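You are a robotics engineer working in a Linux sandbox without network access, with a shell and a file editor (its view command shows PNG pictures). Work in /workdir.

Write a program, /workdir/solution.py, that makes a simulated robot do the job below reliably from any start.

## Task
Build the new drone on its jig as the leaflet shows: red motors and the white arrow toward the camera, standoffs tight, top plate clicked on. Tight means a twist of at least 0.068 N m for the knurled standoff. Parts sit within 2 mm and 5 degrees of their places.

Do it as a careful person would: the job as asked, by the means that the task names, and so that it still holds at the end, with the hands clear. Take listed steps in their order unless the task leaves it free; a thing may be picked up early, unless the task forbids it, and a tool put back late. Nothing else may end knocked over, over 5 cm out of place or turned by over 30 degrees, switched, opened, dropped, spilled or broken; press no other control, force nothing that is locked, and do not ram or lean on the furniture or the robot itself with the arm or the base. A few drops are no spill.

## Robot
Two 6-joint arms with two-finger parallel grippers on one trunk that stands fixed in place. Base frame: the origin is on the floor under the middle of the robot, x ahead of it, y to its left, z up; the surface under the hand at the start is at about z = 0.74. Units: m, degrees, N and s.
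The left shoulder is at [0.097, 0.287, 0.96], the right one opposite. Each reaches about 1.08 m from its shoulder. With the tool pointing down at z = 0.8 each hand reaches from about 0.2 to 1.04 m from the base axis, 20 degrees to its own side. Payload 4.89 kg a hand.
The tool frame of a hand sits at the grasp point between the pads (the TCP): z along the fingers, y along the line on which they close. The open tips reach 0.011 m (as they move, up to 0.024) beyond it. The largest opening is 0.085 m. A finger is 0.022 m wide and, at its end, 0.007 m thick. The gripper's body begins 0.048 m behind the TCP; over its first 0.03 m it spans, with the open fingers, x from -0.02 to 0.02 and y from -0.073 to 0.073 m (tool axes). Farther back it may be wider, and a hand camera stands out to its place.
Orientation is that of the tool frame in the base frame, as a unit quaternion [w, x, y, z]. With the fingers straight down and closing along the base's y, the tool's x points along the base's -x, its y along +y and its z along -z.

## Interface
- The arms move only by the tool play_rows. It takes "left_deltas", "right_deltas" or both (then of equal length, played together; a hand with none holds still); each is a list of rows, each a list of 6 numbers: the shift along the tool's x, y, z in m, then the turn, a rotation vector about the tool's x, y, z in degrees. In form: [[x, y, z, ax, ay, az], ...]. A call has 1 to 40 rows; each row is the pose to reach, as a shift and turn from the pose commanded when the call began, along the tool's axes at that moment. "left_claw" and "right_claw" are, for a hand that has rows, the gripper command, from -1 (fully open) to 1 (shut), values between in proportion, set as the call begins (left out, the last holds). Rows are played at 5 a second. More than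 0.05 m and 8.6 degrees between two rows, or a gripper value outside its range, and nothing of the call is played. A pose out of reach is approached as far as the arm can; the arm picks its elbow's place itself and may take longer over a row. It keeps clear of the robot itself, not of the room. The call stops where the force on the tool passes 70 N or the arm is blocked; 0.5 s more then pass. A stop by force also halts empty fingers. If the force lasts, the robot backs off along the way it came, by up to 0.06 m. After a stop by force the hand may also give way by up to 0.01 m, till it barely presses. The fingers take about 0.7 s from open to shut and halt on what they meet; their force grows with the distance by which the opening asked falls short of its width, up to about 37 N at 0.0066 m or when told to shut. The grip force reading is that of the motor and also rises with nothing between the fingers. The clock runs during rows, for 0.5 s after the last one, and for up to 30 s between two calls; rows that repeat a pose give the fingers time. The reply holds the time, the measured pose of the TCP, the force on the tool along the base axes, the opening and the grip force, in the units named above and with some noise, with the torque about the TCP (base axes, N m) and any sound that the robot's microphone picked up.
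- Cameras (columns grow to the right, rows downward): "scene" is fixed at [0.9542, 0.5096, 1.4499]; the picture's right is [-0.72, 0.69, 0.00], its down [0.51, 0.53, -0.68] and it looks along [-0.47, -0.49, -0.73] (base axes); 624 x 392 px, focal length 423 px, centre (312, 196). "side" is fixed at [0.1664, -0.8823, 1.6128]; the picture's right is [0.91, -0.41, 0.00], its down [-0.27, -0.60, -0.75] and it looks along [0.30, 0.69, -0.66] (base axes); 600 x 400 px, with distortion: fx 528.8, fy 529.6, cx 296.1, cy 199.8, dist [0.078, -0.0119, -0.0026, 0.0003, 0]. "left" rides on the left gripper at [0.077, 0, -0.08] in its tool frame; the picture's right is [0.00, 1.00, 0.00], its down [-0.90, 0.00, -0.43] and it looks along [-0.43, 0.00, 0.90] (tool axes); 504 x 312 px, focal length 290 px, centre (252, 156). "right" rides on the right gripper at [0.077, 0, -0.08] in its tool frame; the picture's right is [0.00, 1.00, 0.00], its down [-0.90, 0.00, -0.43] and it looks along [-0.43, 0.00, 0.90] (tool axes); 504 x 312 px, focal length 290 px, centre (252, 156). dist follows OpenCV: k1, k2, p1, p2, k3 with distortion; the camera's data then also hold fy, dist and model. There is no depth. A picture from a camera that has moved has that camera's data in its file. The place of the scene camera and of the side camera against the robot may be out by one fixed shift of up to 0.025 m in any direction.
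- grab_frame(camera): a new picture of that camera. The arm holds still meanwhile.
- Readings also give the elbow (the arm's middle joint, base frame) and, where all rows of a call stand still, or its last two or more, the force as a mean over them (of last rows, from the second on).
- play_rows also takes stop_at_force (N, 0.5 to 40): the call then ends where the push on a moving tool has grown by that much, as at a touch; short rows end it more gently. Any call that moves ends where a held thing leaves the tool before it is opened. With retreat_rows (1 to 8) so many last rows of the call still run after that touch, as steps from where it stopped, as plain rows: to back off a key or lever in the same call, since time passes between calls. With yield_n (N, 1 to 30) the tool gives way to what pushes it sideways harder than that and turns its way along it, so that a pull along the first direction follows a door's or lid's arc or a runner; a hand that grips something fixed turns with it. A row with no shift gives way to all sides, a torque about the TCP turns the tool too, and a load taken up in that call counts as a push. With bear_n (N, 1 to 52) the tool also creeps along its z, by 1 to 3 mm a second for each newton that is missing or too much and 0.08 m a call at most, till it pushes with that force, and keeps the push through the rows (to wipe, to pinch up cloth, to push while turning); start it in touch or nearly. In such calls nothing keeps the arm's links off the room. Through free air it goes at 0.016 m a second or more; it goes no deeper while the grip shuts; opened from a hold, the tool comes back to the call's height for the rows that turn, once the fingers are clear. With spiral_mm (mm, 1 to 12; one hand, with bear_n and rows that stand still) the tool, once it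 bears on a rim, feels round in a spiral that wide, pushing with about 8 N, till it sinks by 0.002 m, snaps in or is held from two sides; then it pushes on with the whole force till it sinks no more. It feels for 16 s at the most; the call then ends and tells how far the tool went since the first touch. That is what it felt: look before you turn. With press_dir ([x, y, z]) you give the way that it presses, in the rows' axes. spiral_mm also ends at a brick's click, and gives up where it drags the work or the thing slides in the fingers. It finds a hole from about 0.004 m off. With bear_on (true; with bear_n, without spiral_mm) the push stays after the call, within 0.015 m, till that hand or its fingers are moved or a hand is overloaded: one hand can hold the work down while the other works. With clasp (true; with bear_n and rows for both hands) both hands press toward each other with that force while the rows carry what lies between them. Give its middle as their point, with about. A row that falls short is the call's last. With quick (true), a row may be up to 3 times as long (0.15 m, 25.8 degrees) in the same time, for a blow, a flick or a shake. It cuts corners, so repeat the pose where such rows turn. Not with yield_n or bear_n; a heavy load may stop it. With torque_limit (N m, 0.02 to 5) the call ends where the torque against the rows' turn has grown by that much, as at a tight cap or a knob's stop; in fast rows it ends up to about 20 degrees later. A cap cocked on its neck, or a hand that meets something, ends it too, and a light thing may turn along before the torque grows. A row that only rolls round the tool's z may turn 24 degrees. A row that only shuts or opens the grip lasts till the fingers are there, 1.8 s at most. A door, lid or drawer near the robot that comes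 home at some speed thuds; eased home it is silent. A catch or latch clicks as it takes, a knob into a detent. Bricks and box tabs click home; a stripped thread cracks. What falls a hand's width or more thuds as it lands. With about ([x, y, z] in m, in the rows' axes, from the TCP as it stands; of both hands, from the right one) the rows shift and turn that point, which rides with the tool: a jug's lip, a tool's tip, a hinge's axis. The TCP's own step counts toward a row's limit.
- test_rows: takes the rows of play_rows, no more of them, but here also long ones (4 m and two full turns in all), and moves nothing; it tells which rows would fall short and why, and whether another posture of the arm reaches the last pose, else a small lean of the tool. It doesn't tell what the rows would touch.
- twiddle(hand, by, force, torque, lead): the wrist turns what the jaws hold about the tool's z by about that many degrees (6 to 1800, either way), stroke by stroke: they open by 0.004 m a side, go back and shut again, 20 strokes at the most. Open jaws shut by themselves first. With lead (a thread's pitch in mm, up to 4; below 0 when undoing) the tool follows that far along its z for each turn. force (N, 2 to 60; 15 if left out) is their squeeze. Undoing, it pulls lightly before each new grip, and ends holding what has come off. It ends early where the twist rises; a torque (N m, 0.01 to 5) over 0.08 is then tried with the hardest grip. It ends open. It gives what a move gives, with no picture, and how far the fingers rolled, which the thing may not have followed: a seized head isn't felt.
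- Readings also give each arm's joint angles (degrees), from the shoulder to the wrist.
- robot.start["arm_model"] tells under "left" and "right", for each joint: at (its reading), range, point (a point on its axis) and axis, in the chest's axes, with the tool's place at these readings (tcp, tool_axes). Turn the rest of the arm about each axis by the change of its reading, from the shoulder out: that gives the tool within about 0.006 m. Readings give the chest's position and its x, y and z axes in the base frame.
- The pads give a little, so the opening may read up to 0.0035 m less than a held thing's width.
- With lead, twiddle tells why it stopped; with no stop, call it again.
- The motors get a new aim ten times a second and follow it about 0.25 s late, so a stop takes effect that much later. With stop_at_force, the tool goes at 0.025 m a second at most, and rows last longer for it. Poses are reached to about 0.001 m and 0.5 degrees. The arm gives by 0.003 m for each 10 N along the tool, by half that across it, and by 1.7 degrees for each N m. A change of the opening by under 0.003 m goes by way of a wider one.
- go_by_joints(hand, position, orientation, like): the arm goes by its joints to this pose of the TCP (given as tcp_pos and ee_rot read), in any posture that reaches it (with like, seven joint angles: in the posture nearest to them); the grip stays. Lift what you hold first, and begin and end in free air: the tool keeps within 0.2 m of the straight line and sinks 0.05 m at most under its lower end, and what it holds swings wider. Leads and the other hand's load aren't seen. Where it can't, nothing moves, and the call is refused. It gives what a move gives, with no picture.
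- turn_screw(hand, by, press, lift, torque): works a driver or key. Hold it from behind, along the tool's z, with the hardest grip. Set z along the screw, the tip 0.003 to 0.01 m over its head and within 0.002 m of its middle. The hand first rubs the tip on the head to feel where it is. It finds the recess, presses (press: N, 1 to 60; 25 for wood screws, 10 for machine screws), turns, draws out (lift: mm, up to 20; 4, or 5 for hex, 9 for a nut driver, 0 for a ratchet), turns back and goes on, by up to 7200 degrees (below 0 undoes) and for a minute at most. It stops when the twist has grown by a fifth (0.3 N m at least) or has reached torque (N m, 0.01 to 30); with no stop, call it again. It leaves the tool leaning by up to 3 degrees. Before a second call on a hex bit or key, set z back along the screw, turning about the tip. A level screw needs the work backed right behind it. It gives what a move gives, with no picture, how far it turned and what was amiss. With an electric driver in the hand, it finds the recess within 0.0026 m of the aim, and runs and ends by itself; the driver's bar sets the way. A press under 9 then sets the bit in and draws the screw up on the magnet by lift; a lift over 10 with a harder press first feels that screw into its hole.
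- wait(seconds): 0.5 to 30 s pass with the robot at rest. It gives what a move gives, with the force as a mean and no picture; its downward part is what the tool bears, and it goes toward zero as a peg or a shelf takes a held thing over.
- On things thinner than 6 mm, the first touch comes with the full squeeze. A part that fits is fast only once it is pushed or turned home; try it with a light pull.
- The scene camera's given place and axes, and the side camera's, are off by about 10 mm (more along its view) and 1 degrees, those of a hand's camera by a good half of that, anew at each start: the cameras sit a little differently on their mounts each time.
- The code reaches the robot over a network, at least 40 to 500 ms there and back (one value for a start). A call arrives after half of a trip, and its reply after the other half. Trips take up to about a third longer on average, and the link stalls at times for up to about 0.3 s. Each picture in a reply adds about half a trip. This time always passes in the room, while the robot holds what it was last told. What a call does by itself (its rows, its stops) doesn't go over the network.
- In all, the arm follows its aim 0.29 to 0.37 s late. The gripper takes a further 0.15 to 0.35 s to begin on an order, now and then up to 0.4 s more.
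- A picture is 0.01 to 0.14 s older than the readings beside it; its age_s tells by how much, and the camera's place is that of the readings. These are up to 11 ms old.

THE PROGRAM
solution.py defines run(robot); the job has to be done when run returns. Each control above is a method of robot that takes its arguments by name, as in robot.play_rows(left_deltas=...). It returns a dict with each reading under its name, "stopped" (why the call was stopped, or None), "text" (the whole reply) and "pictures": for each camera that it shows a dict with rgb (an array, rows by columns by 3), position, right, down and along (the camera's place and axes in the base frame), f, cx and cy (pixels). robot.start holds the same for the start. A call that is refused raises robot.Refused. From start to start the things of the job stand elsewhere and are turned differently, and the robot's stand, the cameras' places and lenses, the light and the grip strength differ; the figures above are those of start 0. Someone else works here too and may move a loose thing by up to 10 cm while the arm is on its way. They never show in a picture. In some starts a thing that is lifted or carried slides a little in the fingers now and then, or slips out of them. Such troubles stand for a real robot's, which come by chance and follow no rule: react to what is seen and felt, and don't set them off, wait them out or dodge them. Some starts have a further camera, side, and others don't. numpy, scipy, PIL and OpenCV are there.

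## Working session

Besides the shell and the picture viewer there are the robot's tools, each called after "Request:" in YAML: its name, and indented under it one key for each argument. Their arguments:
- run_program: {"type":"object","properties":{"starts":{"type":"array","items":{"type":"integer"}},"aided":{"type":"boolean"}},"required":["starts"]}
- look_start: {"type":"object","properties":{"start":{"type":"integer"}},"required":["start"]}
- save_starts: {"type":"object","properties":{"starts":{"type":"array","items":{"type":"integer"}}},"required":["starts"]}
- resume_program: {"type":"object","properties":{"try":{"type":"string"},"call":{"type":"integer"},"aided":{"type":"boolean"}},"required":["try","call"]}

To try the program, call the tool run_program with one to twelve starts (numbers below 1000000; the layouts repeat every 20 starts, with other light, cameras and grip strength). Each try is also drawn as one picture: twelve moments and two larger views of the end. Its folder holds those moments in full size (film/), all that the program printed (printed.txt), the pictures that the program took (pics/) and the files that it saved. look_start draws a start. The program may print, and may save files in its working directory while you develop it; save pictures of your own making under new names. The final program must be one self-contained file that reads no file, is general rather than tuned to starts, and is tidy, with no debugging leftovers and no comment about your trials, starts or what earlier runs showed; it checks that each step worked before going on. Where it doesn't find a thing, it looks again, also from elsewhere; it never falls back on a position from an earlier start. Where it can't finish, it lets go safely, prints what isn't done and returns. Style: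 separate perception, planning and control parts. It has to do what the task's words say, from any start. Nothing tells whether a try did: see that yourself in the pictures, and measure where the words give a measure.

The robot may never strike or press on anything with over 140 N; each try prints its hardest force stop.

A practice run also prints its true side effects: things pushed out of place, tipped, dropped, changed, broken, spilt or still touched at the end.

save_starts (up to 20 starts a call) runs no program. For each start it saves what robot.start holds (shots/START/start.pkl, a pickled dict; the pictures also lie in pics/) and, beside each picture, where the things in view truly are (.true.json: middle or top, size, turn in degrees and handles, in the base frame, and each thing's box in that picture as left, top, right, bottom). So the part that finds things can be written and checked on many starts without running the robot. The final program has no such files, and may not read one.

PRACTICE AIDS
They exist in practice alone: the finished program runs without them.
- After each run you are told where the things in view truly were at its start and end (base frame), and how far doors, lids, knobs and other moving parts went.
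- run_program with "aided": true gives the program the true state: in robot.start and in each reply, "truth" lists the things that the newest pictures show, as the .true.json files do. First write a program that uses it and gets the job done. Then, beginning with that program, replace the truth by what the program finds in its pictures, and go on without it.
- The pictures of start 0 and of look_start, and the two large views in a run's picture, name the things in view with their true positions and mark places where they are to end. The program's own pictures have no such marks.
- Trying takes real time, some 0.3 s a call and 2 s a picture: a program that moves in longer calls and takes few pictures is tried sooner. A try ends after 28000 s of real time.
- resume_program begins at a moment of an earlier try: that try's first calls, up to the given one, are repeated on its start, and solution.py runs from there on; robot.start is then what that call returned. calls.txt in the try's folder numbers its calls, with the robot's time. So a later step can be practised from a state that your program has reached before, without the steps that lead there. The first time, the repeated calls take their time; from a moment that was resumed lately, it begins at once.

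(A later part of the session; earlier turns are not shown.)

Request:
run_program:
  starts: [0,1,2,3]

```text
start 0: the program ran to its end; ended at 62 s after 44 calls; force stops 0; side effects: none; picture: runs/005_start0/film.png
truly, at the start (base frame, m): bottom plate middle [0.434, 0.285, 0.752], turned -16.0 degrees; red motor arm middle [0.624, -0.166, 0.76], turned 101.0 degrees; red motor arm middle [0.683, 0.153, 0.76], turned 46.0 degrees; blue motor arm middle [0.717, 0.3, 0.76], turned -50.0 degrees; blue motor arm middle [0.776, -0.182, 0.76], turned -106.0 degrees; clamp plate middle [0.493, -0.023, 0.752], turned -142.0 degrees; flight controller middle [0.477, -0.096, 0.745], turned 7.0 degrees; knurled standoff middle [0.528, -0.166, 0.752], turned 45.0 degrees; knurled standoff middle [0.436, 0.12, 0.752], turned 5.0 degrees; knurled standoff middle [0.55, 0.235, 0.755], turned 108.0 degrees; knurled standoff middle [0.643, 0.231, 0.752], turned -34.0 degrees; top plate middle [0.596, -0.296, 0.751], turned -24.0 degrees; camera box middle [0.556, 0.375, 0.75], turned -85.0 degrees; brown flat box right front ear middle [0.508, 0.493, 0.741], turned to -0.0 degrees (shut 90.0, open 0.0); brown flat box right side middle [0.605, 0.493, 0.741], turned to -0.0 degrees (shut 90.0, open 0.0); brown flat box front wall middle [0.509, 0.6, 0.741], turned to -0.0 degrees (shut 90.0, open 0.0)
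truly, at the end (base frame, m): bottom plate middle [0.434, 0.285, 0.752], turned -16.0 degrees; red motor arm middle [0.624, -0.166, 0.76], turned 101.0 degrees; red motor arm middle [0.683, 0.153, 0.76], turned 46.0 degrees; blue motor arm middle [0.717, 0.3, 0.76], turned -50.0 degrees; blue motor arm middle [0.776, -0.182, 0.76], turned -106.0 degrees; clamp plate middle [0.493, -0.023, 0.752], turned -142.0 degrees; flight controller middle [0.477, -0.096, 0.745], turned 7.0 degrees; knurled standoff middle [0.528, -0.166, 0.752], turned 45.0 degrees; knurled standoff middle [0.436, 0.12, 0.752], turned 5.0 degrees; knurled standoff middle [0.55, 0.235, 0.755], turned 108.0 degrees; knurled standoff middle [0.643, 0.231, 0.752], turned -34.0 degrees; top plate middle [0.596, -0.296, 0.751], turned -24.0 degrees; drone leaflet middle [0.922, 0.111, 0.873], turned -94.0 degrees; camera box middle [0.556, 0.375, 0.75], turned -85.0 degrees; timer cover middle [0.716, -0.6, 0.777], turned -90.0 degrees
truly, parts that move: brown flat box right front ear turns from 90 (shut) to 0 (open) degrees: -0 at the start, -0 to -0 on the way, -0 at the end; brown flat box right side turns from 90 (shut) to 0 (open) degrees: -0 at the start, -0 to -0 on the way, -0 at the end; brown flat box front wall turns from 90 (shut) to 0 (open) degrees: -0 at the start, -0 to -0 on the way, -0 at the end; brown flat box inner wall turns from 90 (shut) to 0 (open) degrees: -0 at the start, -0 to -0 on the way, -0 at the end; brown flat box wall top turns from 90 (shut) to 0 (open) degrees: -0 at the start, -0 to -0 on the way, -0 at the end; brown flat box right back ear turns from 90 (shut) to 0 (open) degrees: 0 at the start, 0 to 0 on the way, 0 at the end; brown flat box right lid wing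 turns from 90 (shut) to 0 (open) degrees: 0 at the start, 0 to 0 on the way, 0 at the end
7.5  87.9  11.3]
survey [-0.79 -1.9   1.53][-0.12 -0.06 -0.1 ] [  8.6  15.7   0.   99.7 105.1  88.4   8.4] [  8.9  15.7  99.4 104.8  88.4   8.7]
survey [ 0.62 -1.8   1.58][-0.12 -0.06 -0.1 ] [ 7.1 31.2  0.  76.9 97.9 88.7  6.9] [ 7.2 31.5 76.4 97.4 88.7  7.1]
survey [ 0.43 -1.6   0.22][0.   0.07 0.  ] [  6.8  34.3   0.   71.9 105.6  89.9   6.8] [  7.   34.4  71.8 105.7  89.9   7. ]
survey [ 0.14 -1.5  -0.29][0.   0.07 0.  ] [23.4 46.   0.  51.9 97.3 89.7 23.4] [23.5 46.1 51.8 97.4 89.8 23.5]
survey [-0.34 -2.7   1.81][0.   0.05 0.  ] [27.8 30.2  0.  78.9 99.7 85.  27.4] [28.  30.3 78.5 99.5 85.1 27.6]
survey [-1.2  -0.8   0.43][-0.01  0.05 -0.11] [ 33.9  18.2   0.   96.6 106.   84.1  33.5] [ 34.1  18.1  96.6 106.1  84.1  33.6]
cal [-0.32 -0.07  2.02][ 0.03 -0.17  0.11] [ 34.2  42.9   0.   69.9 109.1 104.1 104.7] [ 34.2  42.8  69.8 109.  104.  104.7]
cal [-0.38  0.4  -0.69][-0.05 -0.21 -0.22] [20.9 54.8  0.  43.4 74.4 81.1 19. ] [20.9 54.9 43.2 74.1 81.2 19. ]
cal [0.72 0.4  0.88][ 0.22 -0.1   0.05] [ 32.9  28.4   0.  107.6 157.1 103.2  30.7] [ 32.7  28.4 107.5 156.9 103.   30.3]
cal [-0.12  0.25 -0.3 ][-0.17  0.16 -0.14] [ 16.   29.2   0.   96.1 131.6  77.  -63.4] [ 16.   29.3  96.1 131.9  77.  -63.2]
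cal [-1.39 -0.35  0.68][ 0.06 -0.04  0.03] [  25.6   36.4    0.    80.2  120.3   93.9 -134.5] [  25.5   36.4   80.1  120.3   93.9 -134.6]
survey [ 0.66  1.2  -0.85][-0.24 -0.06 -0.09] [  4.8  -3.1   0.  120.6 107.1  89.2   4.9] [  4.9  -2.9 120.5 107.1  89.1   4.9]
survey [-0.25  0.3  -0.31][-0.24 -0.06 -0.09] [  3.8  13.5   0.  102.2 105.3  89.4   3.9] [  3.8  13.5 102.2 105.2  89.3   3.7]
survey [ 0.86 -1.6   0.31][-0.24 -0.06 -0.09] [ 3.2 29.5  0.  79.5 98.5 89.5  3.3] [ 3.1 29.6 79.2 98.3 89.4  3. ]
survey [ 1.04 -0.4  -0.48][-0.23  0.07 -0.23] [  3.1  32.5   0.   74.8 106.7  90.2   3.2] [  3.   32.5  74.8 106.8  90.    3. ]
cal [ 0.55 -1.56 -2.02][0.01 0.13 0.11] [ 34.2  42.8   0.   69.4 108.8 103.9 104.7] [ 34.2  42.8  69.8 108.9 104.1 104.7]
cal [ 0.6   0.6  -0.66][ 0.03 -0.21  0.11] [20.8 54.6  0.  43.7 74.5 81.2 19. ] [20.9 54.9 43.1 74.  81.2 19. ]
cal [-0.06  0.3  -1.07][ 0.  -0.1  0. ] [ 32.8  28.2   0.  107.7 156.8 103.   30.3] [ 32.8  28.3 107.6 156.8 103.   30.4]
cal [ 0.27  0.22 -0.09][-0.11 -0.03 -0.21] [ 16.   29.2   0.   96.3 132.2  77.  -63.1] [ 16.   29.2  96.2 131.8  77.  -63.3]
cal [ 0.43 -0.93 -0.04][ 0.06 -0.04 -0.04] [  25.4   36.3    0.    80.2  120.3   94.  -134.6] [  25.5   36.3   80.1  120.3   93.9 -134.6]
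real 67.29088687896729

start 1: the program ran to its end; ended at 62 s after 44 calls; force stops 0; side effects: none; picture: runs/005_start1/film.png
truly, at the start (base frame, m): bottom plate middle [0.336, 0.151, 0.752], turned -3.0 degrees; red motor arm middle [0.698, -0.371, 0.76], turned 87.0 degrees; red motor arm middle [0.644, 0.156, 0.76], turned -87.0 degrees; blue motor arm middle [0.365, 0.341, 0.76], turned -110.0 degrees; blue motor arm middle [0.625, -0.278, 0.76], turned -112.0 degrees; clamp plate middle [0.416, -0.329, 0.754], turned 127.0 degrees; flight controller middle [0.684, -0.14, 0.745], turned -68.0 degrees; knurled standoff middle [0.616, 0.271, 0.752], turned -124.0 degrees; knurled standoff middle [0.408, -0.098, 0.752], turned 178.0 degrees; knurled standoff middle [0.345, -0.098, 0.752], turned 57.0 degrees; top plate middle [0.453, -0.219, 0.751], turned 156.0 degrees; brown flat box right lid wing middle [0.696, 0.453, 0.741], turned to 0.0 degrees (shut 90.0, open 0.0); brown flat box right back ear middle [0.6, 0.443, 0.741], turned to 0.0 degrees (shut 90.0, open 0.0); camera box middle [0.456, 0.325, 0.75], turned -85.0 degrees; drone leaflet middle [0.855, -0.082, 0.873], turned -84.0 degrees; brown flat box right side middle [0.505, 0.443, 0.741], turned to -0.0 degrees (shut 90.0, open 0.0)
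truly, at the end (base frame, m): bottom plate middle [0.336, 0.151, 0.752], turned -3.0 degrees; red motor arm middle [0.698, -0.371, 0.76], turned 87.0 degrees; red motor arm middle [0.644, 0.156, 0.76], turned -87.0 degrees; blue motor arm middle [0.365, 0.341, 0.76], turned -110.0 degrees; blue motor arm middle [0.625, -0.278, 0.76], turned -112.0 degrees; clamp plate middle [0.416, -0.329, 0.754], turned 127.0 degrees; flight controller middle [0.684, -0.14, 0.745], turned -68.0 degrees; knurled standoff middle [0.616, 0.271, 0.752], turned -124.0 degrees; knurled standoff middle [0.408, -0.098, 0.752], turned 178.0 degrees; knurled standoff middle [0.527, 0.148, 0.752], turned -14.0 degrees; top plate middle [0.453, -0.219, 0.751], turned 156.0 degrees; drone leaflet middle [0.855, -0.082, 0.873], turned -84.0 degrees; timer cover middle [0.616, -0.65, 0.777], turned -90.0 degrees; camera box middle [0.456, 0.325, 0.75], turned -85.0 degrees
truly, parts that move: brown flat box right lid wing turns from 90 (shut) to 0 (open) degrees: 0 at the start, 0 to 0 on the way, 0 at the end; brown flat box right back ear turns from 90 (shut) to 0 (open) degrees: 0 at the start, 0 to 0 on the way, 0 at the end; brown flat box right side turns from 90 (shut) to 0 (open) degrees: -0 at the start, -0 to -0 on the way, -0 at the end; brown flat box front wall turns from 90 (shut) to 0 (open) degrees: -0 at the start, -0 to -0 on the way, -0 at the end; brown flat box wall top turns from 90 (shut) to 0 (open) degrees: -0 at the start, -0 to -0 on the way, -0 at the end; brown flat box inner wall turns from 90 (shut) to 0 (open) degrees: -0 at the start, -0 to -0 on the way, -0 at the end; brown flat box right front ear turns from 90 (shut) to 0 (open) degrees: -0 at the start,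 -0 to -0 on the way, -0 at the end
.01 -0.06  0.11] [  4.7   1.1   0.  116.6 107.3  89.3   4.6] [  4.6   1.1 116.6 107.2  89.2   4.5]
survey [-0.31 -0.1  -0.01][ 0.01 -0.06  0.11] [  3.6  17.2   0.   97.4 104.2  89.4   3.6] [  3.6  17.2  97.4 104.1  89.3   3.5]
survey [-0.97 -1.    0.1 ][0.   0.19 0.11] [  3.4  20.2   0.   93.4 112.9  90.1   3.4] [  3.4  20.   93.8 113.3  90.    3.4]
survey [-1.46  0.   -1.  ][-0.   -0.16 -0.11] [ 23.   29.8   0.   79.  108.5  89.8  23. ] [ 23.   29.8  79.2 108.5  89.8  23. ]
survey [ 1.49  0.5  -0.9 ][ 0.1   0.05 -0.12] [ 28.4  16.2   0.   98.9 105.9  84.9  28.1] [ 28.3  16.4  98.8 105.9  85.   27.9]
survey [-0.75  0.   -0.91][ 0.1   0.05 -0.12] [ 35.8   4.8   0.  113.1 109.4  83.8  35.4] [ 35.8   4.8 113.2 109.4  83.9  35.4]
cal [0.12 1.25 0.98][ 0.07 -0.07 -0.23] [ 35.6  29.8   0.   92.2 118.2 104.1 106.1] [ 35.6  29.7  92.2 117.9 104.  106.1]
cal [0.21 0.   0.15][-0.14 -0.09 -0.09] [20.  37.5  0.  74.7 88.2 81.5 18.1] [20.  37.7 74.4 87.9 81.5 18.2]
cal [ 0.28  0.2  -0.56][ 0.11 -0.1   0.02] [ 34.3  17.6   0.  125.  163.4 103.6  31.9] [ 34.3  17.7 125.  163.3 103.5  31.8]
cal [-0.05 -0.23  0.71][ 0.06 -0.02  0.04] [ 13.7  16.7   0.  115.5 138.2  76.7 -65.5] [ 13.7  16.6 115.5 138.   76.7 -65.6]
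cal [0.21 0.05 0.03][ 0.3  -0.15 -0.  ] [  25.2   23.3    0.   101.2  128.3   93.8 -134.6] [  25.3   23.3  101.3  128.5   93.9 -134.9]
survey [ 0.61 -1.   -0.55][ 0.24 -0.06  0.09] [ 14.8 -12.8   0.  128.8 105.9  87.3  14.4] [ 14.7 -12.8 128.8 105.9  87.3  14.4]
survey [-1.91  0.8   0.4 ][ 0.24 -0.06  0.09] [ 10.6   4.    0.  113.7 107.4  88.   10.2] [ 10.7   3.8 113.7 107.2  88.   10.6]
survey [0.21 0.1  0.49][ 0.24 -0.06  0.09] [  8.4  19.2   0.   94.7 103.6  88.4   8.1] [  8.4  19.3  94.6 103.5  88.5   8.3]
survey [ 0.53 -0.1   0.12][ 0.11 -0.04 -0.23] [  8.2  21.9   0.   91.1 112.5  90.1   8. ] [  8.1  22.   91.  112.5  89.9   8.1]
cal [ 1.11 -0.74 -0.21][-0.11  0.18 -0.23] [ 42.1  39.    0.   76.  109.3 103.1 112.8] [ 42.1  38.9  76.2 109.5 103.4 112.8]
cal [-0.2  -0.1  -0.38][ 0.11  0.04 -0.03] [27.1 45.5  0.  60.9 83.3 78.8 24.7] [27.1 45.4 61.  83.5 78.7 24.8]
cal [-0.19 -0.1   0.09][0.22 0.01 0.05] [ 43.1  25.3   0.  111.7 155.6 106.4  40.2] [ 43.2  25.4 111.7 155.5 106.5  40.5]
cal [-0.58  0.28 -0.08][-0.08 -0.01  0.12] [ 23.9  23.1   0.  106.4 137.7  78.  -55.2] [ 23.8  23.1 106.6 137.8  78.  -55.4]
cal [0.14 0.36 0.33][0.07 0.12 0.17] [  33.4   31.1    0.    88.8  123.1   94.6 -126.8] [  33.3   31.    88.9  123.2   94.4 -126.8]
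real 63.35903263092041

start 2: the program ran to its end; ended at 73 s after 42 calls; force stops 0; side effects: none; picture: runs/005_start2/film.png
truly, at the start (base frame, m): bottom plate middle [0.524, 0.185, 0.764], turned -116.0 degrees; red motor arm middle [0.598, -0.356, 0.76], turned 137.0 degrees; red motor arm middle [0.815, 0.16, 0.76], turned -75.0 degrees; blue motor arm middle [0.707, 0.167, 0.76], turned -95.0 degrees; blue motor arm middle [0.73, -0.278, 0.76], turned -105.0 degrees; clamp plate middle [0.485, -0.272, 0.747], turned -89.0 degrees; flight controller middle [0.568, -0.102, 0.745], turned -80.0 degrees; knurled standoff middle [0.522, -0.15, 0.752], turned 179.0 degrees; knurled standoff middle [0.642, 0.227, 0.752], turned 159.0 degrees; knurled standoff middle [0.607, 0.079, 0.752], turned 164.0 degrees; knurled standoff middle [0.657, 0.139, 0.752], turned -19.0 degrees; top plate middle [0.615, -0.2, 0.751], turned -132.0 degrees; camera box middle [0.606, 0.325, 0.75], turned -85.0 degrees; brown flat box right front ear middle [0.558, 0.443, 0.741], turned to -0.0 degrees (shut 90.0, open 0.0); brown flat box right side middle [0.655, 0.443, 0.741], turned to -0.0 degrees (shut 90.0, open 0.0); brown flat box right back ear middle [0.75, 0.443, 0.741], turned to 0.0 degrees (shut 90.0, open 0.0)
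truly, at the end (base frame, m): bottom plate middle [0.524, 0.185, 0.764], turned -116.0 degrees; red motor arm middle [0.598, -0.356, 0.76], turned 137.0 degrees; red motor arm middle [0.815, 0.16, 0.76], turned -75.0 degrees; blue motor arm middle [0.707, 0.167, 0.76], turned -95.0 degrees; blue motor arm middle [0.73, -0.278, 0.76], turned -105.0 degrees; clamp plate middle [0.485, -0.272, 0.747], turned -89.0 degrees; flight controller middle [0.568, -0.102, 0.745], turned -80.0 degrees; knurled standoff middle [0.522, -0.15, 0.752], turned 179.0 degrees; knurled standoff middle [0.642, 0.227, 0.752], turned 159.0 degrees; knurled standoff middle [0.607, 0.079, 0.752], turned 164.0 degrees; knurled standoff middle [0.657, 0.139, 0.752], turned -19.0 degrees; top plate middle [0.615, -0.2, 0.751], turned -132.0 degrees; drone leaflet middle [1.014, -0.103, 0.873], turned -75.0 degrees; camera box middle [0.606, 0.325, 0.75], turned -85.0 degrees
truly, parts that move: brown flat box right front ear turns from 90 (shut) to 0 (open) degrees: -0 at the start, -0 to -0 on the way, -0 at the end; brown flat box right side turns from 90 (shut) to 0 (open) degrees: -0 at the start, -0 to -0 on the way, -0 at the end; brown flat box right back ear turns from 90 (shut) to 0 (open) degrees: 0 at the start, 0 to 0 on the way, 0 at the end; brown flat box inner wall turns from 90 (shut) to 0 (open) degrees: -0 at the start, -0 to -0 on the way, -0 at the end; brown flat box wall top turns from 90 (shut) to 0 (open) degrees: -0 at the start, -0 to -0 on the way, -0 at the end; brown flat box front wall turns from 90 (shut) to 0 (open) degrees: -0 at the start, -0 to -0 on the way, -0 at the end; brown flat box right lid wing turns from 90 (shut) to 0 (open) degrees: 0 at the start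, 0 to 0 on the way, 0 at the end
6][ 0.   -0.06  0.  ] [  4.3   3.6   0.  114.  107.1  89.2   4.2] [  4.4   3.6 113.9 107.   89.2   4.3]
survey [-1.06 -0.8   0.76][ 0.   -0.06  0.  ] [  3.4  19.8   0.   94.  103.2  89.4   3.3] [  3.4  19.6  94.  103.1  89.4   3.4]
survey [0.09 0.7  0.06][ 0.   -0.06  0.  ] [ 2.9 36.2  0.  68.6 94.3 89.5  2.8] [ 2.8 36.2 68.5 94.2 89.5  2.8]
survey [ 0.54  0.2  -1.08][ 0.   -0.04  0.11] [  2.8  39.3   0.   63.4 102.3  90.    2.8] [  2.7  39.4  63.3 102.3  90.    2.8]
survey [ 1.24  0.9  -0.48][ 0.   -0.04  0.11] [19.  49.1  0.  46.3 94.9 89.9 19. ] [18.9 49.2 46.  94.8 89.8 18.9]
survey [-0.28  0.3  -2.35][ 0.12 -0.06  0.1 ] [22.5 31.7  0.  75.8 97.8 86.1 22.3] [22.5 31.7 76.1 98.1 86.  22.2]
survey [ 1.43  0.   -3.35][ 0.12 -0.06  0.1 ] [ 27.5  18.    0.   96.  104.7  85.3  27.2] [ 27.4  18.3  96.2 105.1  85.2  27. ]
cal [0.3  0.31 0.31][-0.   0.2 -0.2] [ 28.9  43.4   0.   69.2 110.4 104.1  99.2] [ 29.   43.4  69.  110.1 104.3  99.3]
cal [-0.62 -1.2   0.75][-0.11  0.04  0.03] [16.5 59.5  0.  34.4 69.3 83.1 14.8] [16.5 59.6 34.1 69.1 83.  15. ]
cal [ 0.54 -0.6  -0.24][-0.14  0.13  0.09] [ 25.9  28.8   0.  107.  158.1 100.4  23.7] [ 25.9  28.9 107.  158.1 100.4  23.8]
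cal [ 0.8   0.29 -0.43][ 0.2  -0.04  0.22] [ 10.6  31.6   0.   91.8 128.9  76.6 -68.5] [ 10.6  31.8  91.5 128.5  76.4 -68.8]
cal [-0.04 -0.42  0.81][ 0.07  0.21 -0.04] [  20.3   38.2    0.    77.1  119.7   93.7 -139.8] [  20.2   38.2   77.   119.4   93.5 -139.9]
survey [-0.99  0.1   0.37][-0.22  0.06  0.13] [ 10.2   6.4   0.  111.  106.9  88.   10.2] [ 10.3   6.2 111.1 107.   88.1  10.1]
survey [-1.45  2.5   0.69][-0.22  0.17  0.13] [  7.8  21.8   0.   91.2 102.4  88.4   7.9] [  8.2  21.6  91.2 102.5  88.5   8. ]
survey [-0.39 -0.4   2.11][-0.22  0.17  0.13] [ 6.7 38.3  0.  65.4 93.1 88.6  6.8] [ 6.7 38.1 65.4 93.1 88.8  6.6]
survey [-0.47 -1.2   0.81][-0.23 -0.16  0.12] [  6.6  41.4   0.   60.1 101.2  89.9   6.8] [  6.5  41.3  60.1 100.9  89.9   6.5]
cal [ 1.55  0.44 -0.63][ 0.28 -0.1   0.02] [ 35.3  53.5   0.   49.9  99.4 104.1 105.6] [ 35.2  53.4  50.   99.6 104.  105.6]
unreachable 0 0
cal [ 1.03  0.1  -0.14][ 0.16  0.13 -0.2 ] [ 34.2  35.5   0.   94.5 150.5 103.6  31.6] [ 34.1  35.5  94.6 150.8 103.5  31.6]
cal [ 0.07 -0.23  0.06][ 0.05  0.13 -0.21] [ 18.9  37.2   0.   82.9 127.3  77.5 -60.3] [ 18.8  37.2  82.8 127.1  77.3 -60.4]
cal [-0.54 -0.41  0.36][-0.05 -0.11  0.22] [  27.3   45.7    0.    63.5  112.7   94.1 -132.8] [  27.2   45.7   63.6  113.    94.  -132.9]
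real 69.59596467018127

start 3: the program ran to its end; ended at 61 s after 44 calls; force stops 0; side effects: none; picture: runs/005_start3/film.png
truly, at the start (base frame, m): bottom plate middle [0.497, 0.255, 0.763], turned 83.0 degrees; red motor arm middle [0.694, -0.23, 0.76], turned 169.0 degrees; red motor arm middle [0.734, 0.228, 0.76], turned 15.0 degrees; blue motor arm middle [0.681, 0.381, 0.76], turned -76.0 degrees; blue motor arm middle [0.693, -0.287, 0.76], turned 0.0 degrees; clamp plate middle [0.613, 0.041, 0.755], turned 139.0 degrees; flight controller middle [0.456, -0.135, 0.745], turned 162.0 degrees; knurled standoff middle [0.415, 0.019, 0.752], turned -110.0 degrees; knurled standoff middle [0.511, -0.042, 0.752], turned -90.0 degrees; knurled standoff middle [0.601, 0.13, 0.752], turned -34.0 degrees; knurled standoff middle [0.746, -0.153, 0.752], turned 77.0 degrees; top plate middle [0.562, -0.175, 0.751], turned -74.0 degrees; camera box middle [0.556, 0.375, 0.75], turned -85.0 degrees; drone leaflet middle [0.874, -0.078, 0.873], turned -89.0 degrees; brown flat box right front ear middle [0.508, 0.493, 0.741], turned to -0.0 degrees (shut 90.0, open 0.0); brown flat box right side middle [0.605, 0.493, 0.741], turned to -0.0 degrees (shut 90.0, open 0.0)
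truly, at the end (base frame, m): bottom plate middle [0.497, 0.255, 0.763], turned 83.0 degrees; red motor arm middle [0.694, -0.23, 0.76], turned 169.0 degrees; red motor arm middle [0.734, 0.228, 0.76], turned 15.0 degrees; blue motor arm middle [0.681, 0.381, 0.76], turned -76.0 degrees; blue motor arm middle [0.693, -0.287, 0.76], turned 0.0 degrees; clamp plate middle [0.613, 0.041, 0.755], turned 139.0 degrees; flight controller middle [0.456, -0.135, 0.745], turned 162.0 degrees; knurled standoff middle [0.415, 0.019, 0.752], turned -110.0 degrees; knurled standoff middle [0.511, -0.042, 0.752], turned -90.0 degrees; knurled standoff middle [0.601, 0.13, 0.752], turned -34.0 degrees; knurled standoff middle [0.746, -0.153, 0.752], turned 77.0 degrees; top plate middle [0.562, -0.175, 0.751], turned -74.0 degrees; drone leaflet middle [0.874, -0.078, 0.873], turned -89.0 degrees; camera box middle [0.556, 0.375, 0.75], turned -85.0 degrees; timer cover middle [0.716, -0.6, 0.777], turned -90.0 degrees
truly, parts that move: brown flat box right front ear turns from 90 (shut) to 0 (open) degrees: -0 at the start, -0 to -0 on the way, -0 at the end; brown flat box right side turns from 90 (shut) to 0 (open) degrees: -0 at the start, -0 to -0 on the way, -0 at the end; brown flat box inner wall turns from 90 (shut) to 0 (open) degrees: -0 at the start, -0 to -0 on the way, -0 at the end; brown flat box wall top turns from 90 (shut) to 0 (open) degrees: -0 at the start, -0 to -0 on the way, -0 at the end; brown flat box front wall turns from 90 (shut) to 0 (open) degrees: -0 at the start, -0 to -0 on the way, -0 at the end; brown flat box right back ear turns from 90 (shut) to 0 (open) degrees: 0 at the start, 0 to 0 on the way, 0 at the end; brown flat box right lid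 wing turns from 90 (shut) to 0 (open) degrees: 0 at the start, 0 to 0 on the way, 0 at the end
1.3]
survey [ 0.24 -1.    0.9 ][-0.11 -0.17  0.01] [  8.8  15.6   0.   99.7 105.1  88.4   8.6] [  8.9  15.7  99.4 104.7  88.4   8.7]
survey [ 0.31 -0.3  -0.61][-0.11 -0.17  0.01] [ 7.2 31.3  0.  76.5 97.5 88.7  7. ] [ 7.2 31.4 76.3 97.4 88.7  7.1]
survey [ 0.24  0.3  -1.09][-0.11  0.19  0.  ] [  7.   34.5   0.   71.5 105.2  89.9   6.9] [  7.   34.4  71.8 105.7  89.9   7. ]
survey [ 0.44 -0.8  -0.78][-0.11  0.19  0.  ] [23.5 46.1  0.  51.6 97.  89.7 23.4] [23.5 46.1 51.7 97.4 89.8 23.5]
survey [0.99 0.4  0.13][ 0.02 -0.06  0.23] [28.2 30.2  0.  78.6 99.5 85.3 27.8] [28.1 30.3 78.4 99.5 85.1 27.7]
survey [ 0.81 -0.6  -0.01][ 0.02 -0.06  0.23] [ 34.2  18.    0.   96.8 106.   84.3  33.7] [ 34.1  18.1  96.6 106.   84.1  33.7]
cal [-0.38  0.01 -0.23][-0.12 -0.1   0.  ] [ 34.2  42.8   0.   69.8 109.  104.1 104.6] [ 34.2  42.8  69.8 108.9 104.1 104.7]
cal [-0.01  0.7   0.38][ 0.   -0.32  0.  ] [21.  54.8  0.  43.5 74.5 81.3 19.1] [20.9 54.9 43.2 74.1 81.2 19. ]
cal [ 0.19  0.6  -0.52][ 0.11 -0.1   0.02] [ 32.9  28.3   0.  107.5 156.9 103.1  30.5] [ 32.8  28.3 107.5 156.8 103.   30.4]
cal [-0.54  0.12 -0.19][ 0.15  0.16 -0.09] [ 16.1  29.3   0.   96.  131.6  77.1 -63.1] [ 16.   29.2  96.2 131.9  77.  -63.3]
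cal [ 0.24 -0.62  0.54][ 0.18 -0.01 -0.09] [  25.5   36.5    0.    79.9  120.2   94.  -134.4] [  25.5   36.4   80.1  120.3   93.9 -134.6]
survey [-1.05  0.1   0.16][ 0.23 -0.17 -0.02] [  5.   -2.9   0.  120.6 107.4  89.2   4.7] [  4.9  -2.9 120.5 107.1  89.1   4.9]
survey [-0.97  0.6   0.27][ 0.34 -0.17 -0.03] [  3.7  13.6   0.  102.3 105.6  89.4   3.4] [  3.8  13.5 102.2 105.3  89.3   3.7]
survey [-0.28 -0.1   0.4 ][ 0.23 -0.17 -0.02] [ 3.1 29.5  0.  79.4 98.7 89.5  2.8] [ 3.1 29.6 79.3 98.4 89.4  3. ]
survey [-0.27 -0.6   0.31][ 0.23 -0.27 -0.12] [  3.1  32.5   0.   74.9 107.2  90.1   2.8] [  3.   32.5  74.8 106.9  90.    3. ]
cal [ 0.71  0.47 -0.1 ][-0.14  0.22  0.02] [ 34.3  42.7   0.   70.  109.1 103.9 104.8] [ 34.2  42.8  69.8 108.9 104.  104.7]
cal [0.57 0.4  0.1 ][-0.03 -0.09 -0.11] [20.9 54.7  0.  43.5 74.4 81.3 19.1] [20.9 54.9 43.2 74.1 81.2 19. ]
cal [ 0.27 -0.1  -0.12][-0.14  0.01  0.09] [ 32.8  28.2   0.  107.6 156.8 102.9  30.5] [ 32.8  28.3 107.5 156.8 103.   30.4]
cal [ 0.33 -0.27 -0.21][-0.25 -0.08  0.18] [ 16.   29.1   0.   96.3 131.8  76.9 -63. ] [ 16.   29.2  96.2 131.9  77.  -63.3]
cal [-0.42 -0.06 -0.03][-0.06 -0.06 -0.14] [  25.5   36.3    0.    80.2  120.4   93.8 -134.6] [  25.5   36.4   80.1  120.3   93.9 -134.6]
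real 65.84280180931091
```

```bash
ls /workdir/runs; tail -qn1 /workdir/runs/*/printed.txt | tail -4
```

```text
002_start3
003_start3
004_start17
005_start0
005_start1
005_start2
005_start3
real 67.29088687896729
real 63.35903263092041
real 69.59596467018127
real 65.84280180931091
```

```bash
cd /workdir; ls -la . src dev runs; wc src/*.py
```

```text
.:
total 72
drwxr-xr-x  9 agent agent  4096 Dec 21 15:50 .
drwxr-xr-x 22 root  root   4096 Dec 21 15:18 ..
drwxr-xr-x  2 agent agent  4096 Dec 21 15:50 dev
drwxr-xr-x  2 agent agent  4096 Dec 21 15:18 pics
drwxr-xr-x  9 agent agent  4096 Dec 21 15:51 runs
drwxr-xr-x 22 agent agent  4096 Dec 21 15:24 shots
-rw-r--r--  1 agent agent 28904 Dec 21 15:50 solution.py
drwxr-xr-x  2 agent agent  4096 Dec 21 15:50 src
drwxr-xr-x  3 agent agent  4096 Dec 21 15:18 start0
drwxr-xr-x  2 agent agent  4096 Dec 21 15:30 v

dev:
total 84
drwxr-xr-x 2 agent agent 4096 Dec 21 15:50 .
drwxr-xr-x 9 agent agent 4096 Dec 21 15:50 ..
-rw-r--r-- 1 agent agent  539 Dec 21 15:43 a2_tmp.py
-rw-r--r-- 1 agent agent 2272 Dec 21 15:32 ba.py
-rw-r--r-- 1 agent agent 2149 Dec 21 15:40 ba2.py
-rw-r--r-- 1 agent agent 1606 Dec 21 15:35 base0.py
-rw-r--r-- 1 agent agent  256 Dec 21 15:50 build.py
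-rw-r--r-- 1 agent agent  208 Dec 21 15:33 cal003.npy
-rw-r--r-- 1 agent agent 3851 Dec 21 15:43 geo.py
-rw-r--r-- 1 agent agent 1367 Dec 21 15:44 jig.pkl
-rw-r--r-- 1 agent agent 1411 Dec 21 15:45 jig2.pkl
-rw-r--r-- 1 agent agent  416 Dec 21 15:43 m1.py
-rw-r--r-- 1 agent agent  554 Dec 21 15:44 m2.py
-rw-r--r-- 1 agent agent 1483 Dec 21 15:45 m3.py
-rw-r--r-- 1 agent agent 3461 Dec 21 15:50 meas.py
-rw-r--r-- 1 agent agent 1251 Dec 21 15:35 ortho0.py
-rw-r--r-- 1 agent agent 4186 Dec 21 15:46 parts.pkl
-rw-r--r-- 1 agent agent  648 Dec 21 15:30 u.py
-rw-r--r-- 1 agent agent  447 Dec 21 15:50 x_common.py
-rw-r--r-- 1 agent agent 1374 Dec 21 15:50 x_survey.py

runs:
total 36
drwxr-xr-x 9 agent agent 4096 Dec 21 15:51 .
drwxr-xr-x 9 agent agent 4096 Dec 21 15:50 ..
drwxr-xr-x 4 agent agent 4096 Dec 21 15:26 002_start3
drwxr-xr-x 4 agent agent 4096 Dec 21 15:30 003_start3
drwxr-xr-x 4 agent agent 4096 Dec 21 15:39 004_start17
drwxr-xr-x 4 agent agent 4096 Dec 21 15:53 005_start0
drwxr-xr-x 4 agent agent 4096 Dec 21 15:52 005_start1
drwxr-xr-x 4 agent agent 4096 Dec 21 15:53 005_start2
drwxr-xr-x 4 agent agent 4096 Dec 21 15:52 005_start3

src:
total 44
drwxr-xr-x 2 agent agent 4096 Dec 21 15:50 .
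drwxr-xr-x 9 agent agent 4096 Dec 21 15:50 ..
-rw-r--r-- 1 agent agent 9506 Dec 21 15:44 a_geometry.py
-rw-r--r-- 1 agent agent 4298 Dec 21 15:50 a_shapes.py
-rw-r--r-- 1 agent agent 6436 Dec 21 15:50 b_fit.py
-rw-r--r-- 1 agent agent 3817 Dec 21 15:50 c_kin.py
-rw-r--r-- 1 agent agent 3022 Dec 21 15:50 d_control.py
  239  1206  9506 src/a_geometry.py
   80   613  4298 src/a_shapes.py
  131   820  6436 src/b_fit.py
   74   439  3817 src/c_kin.py
   76   291  3022 src/d_control.py
  600  3369 27079 total
```

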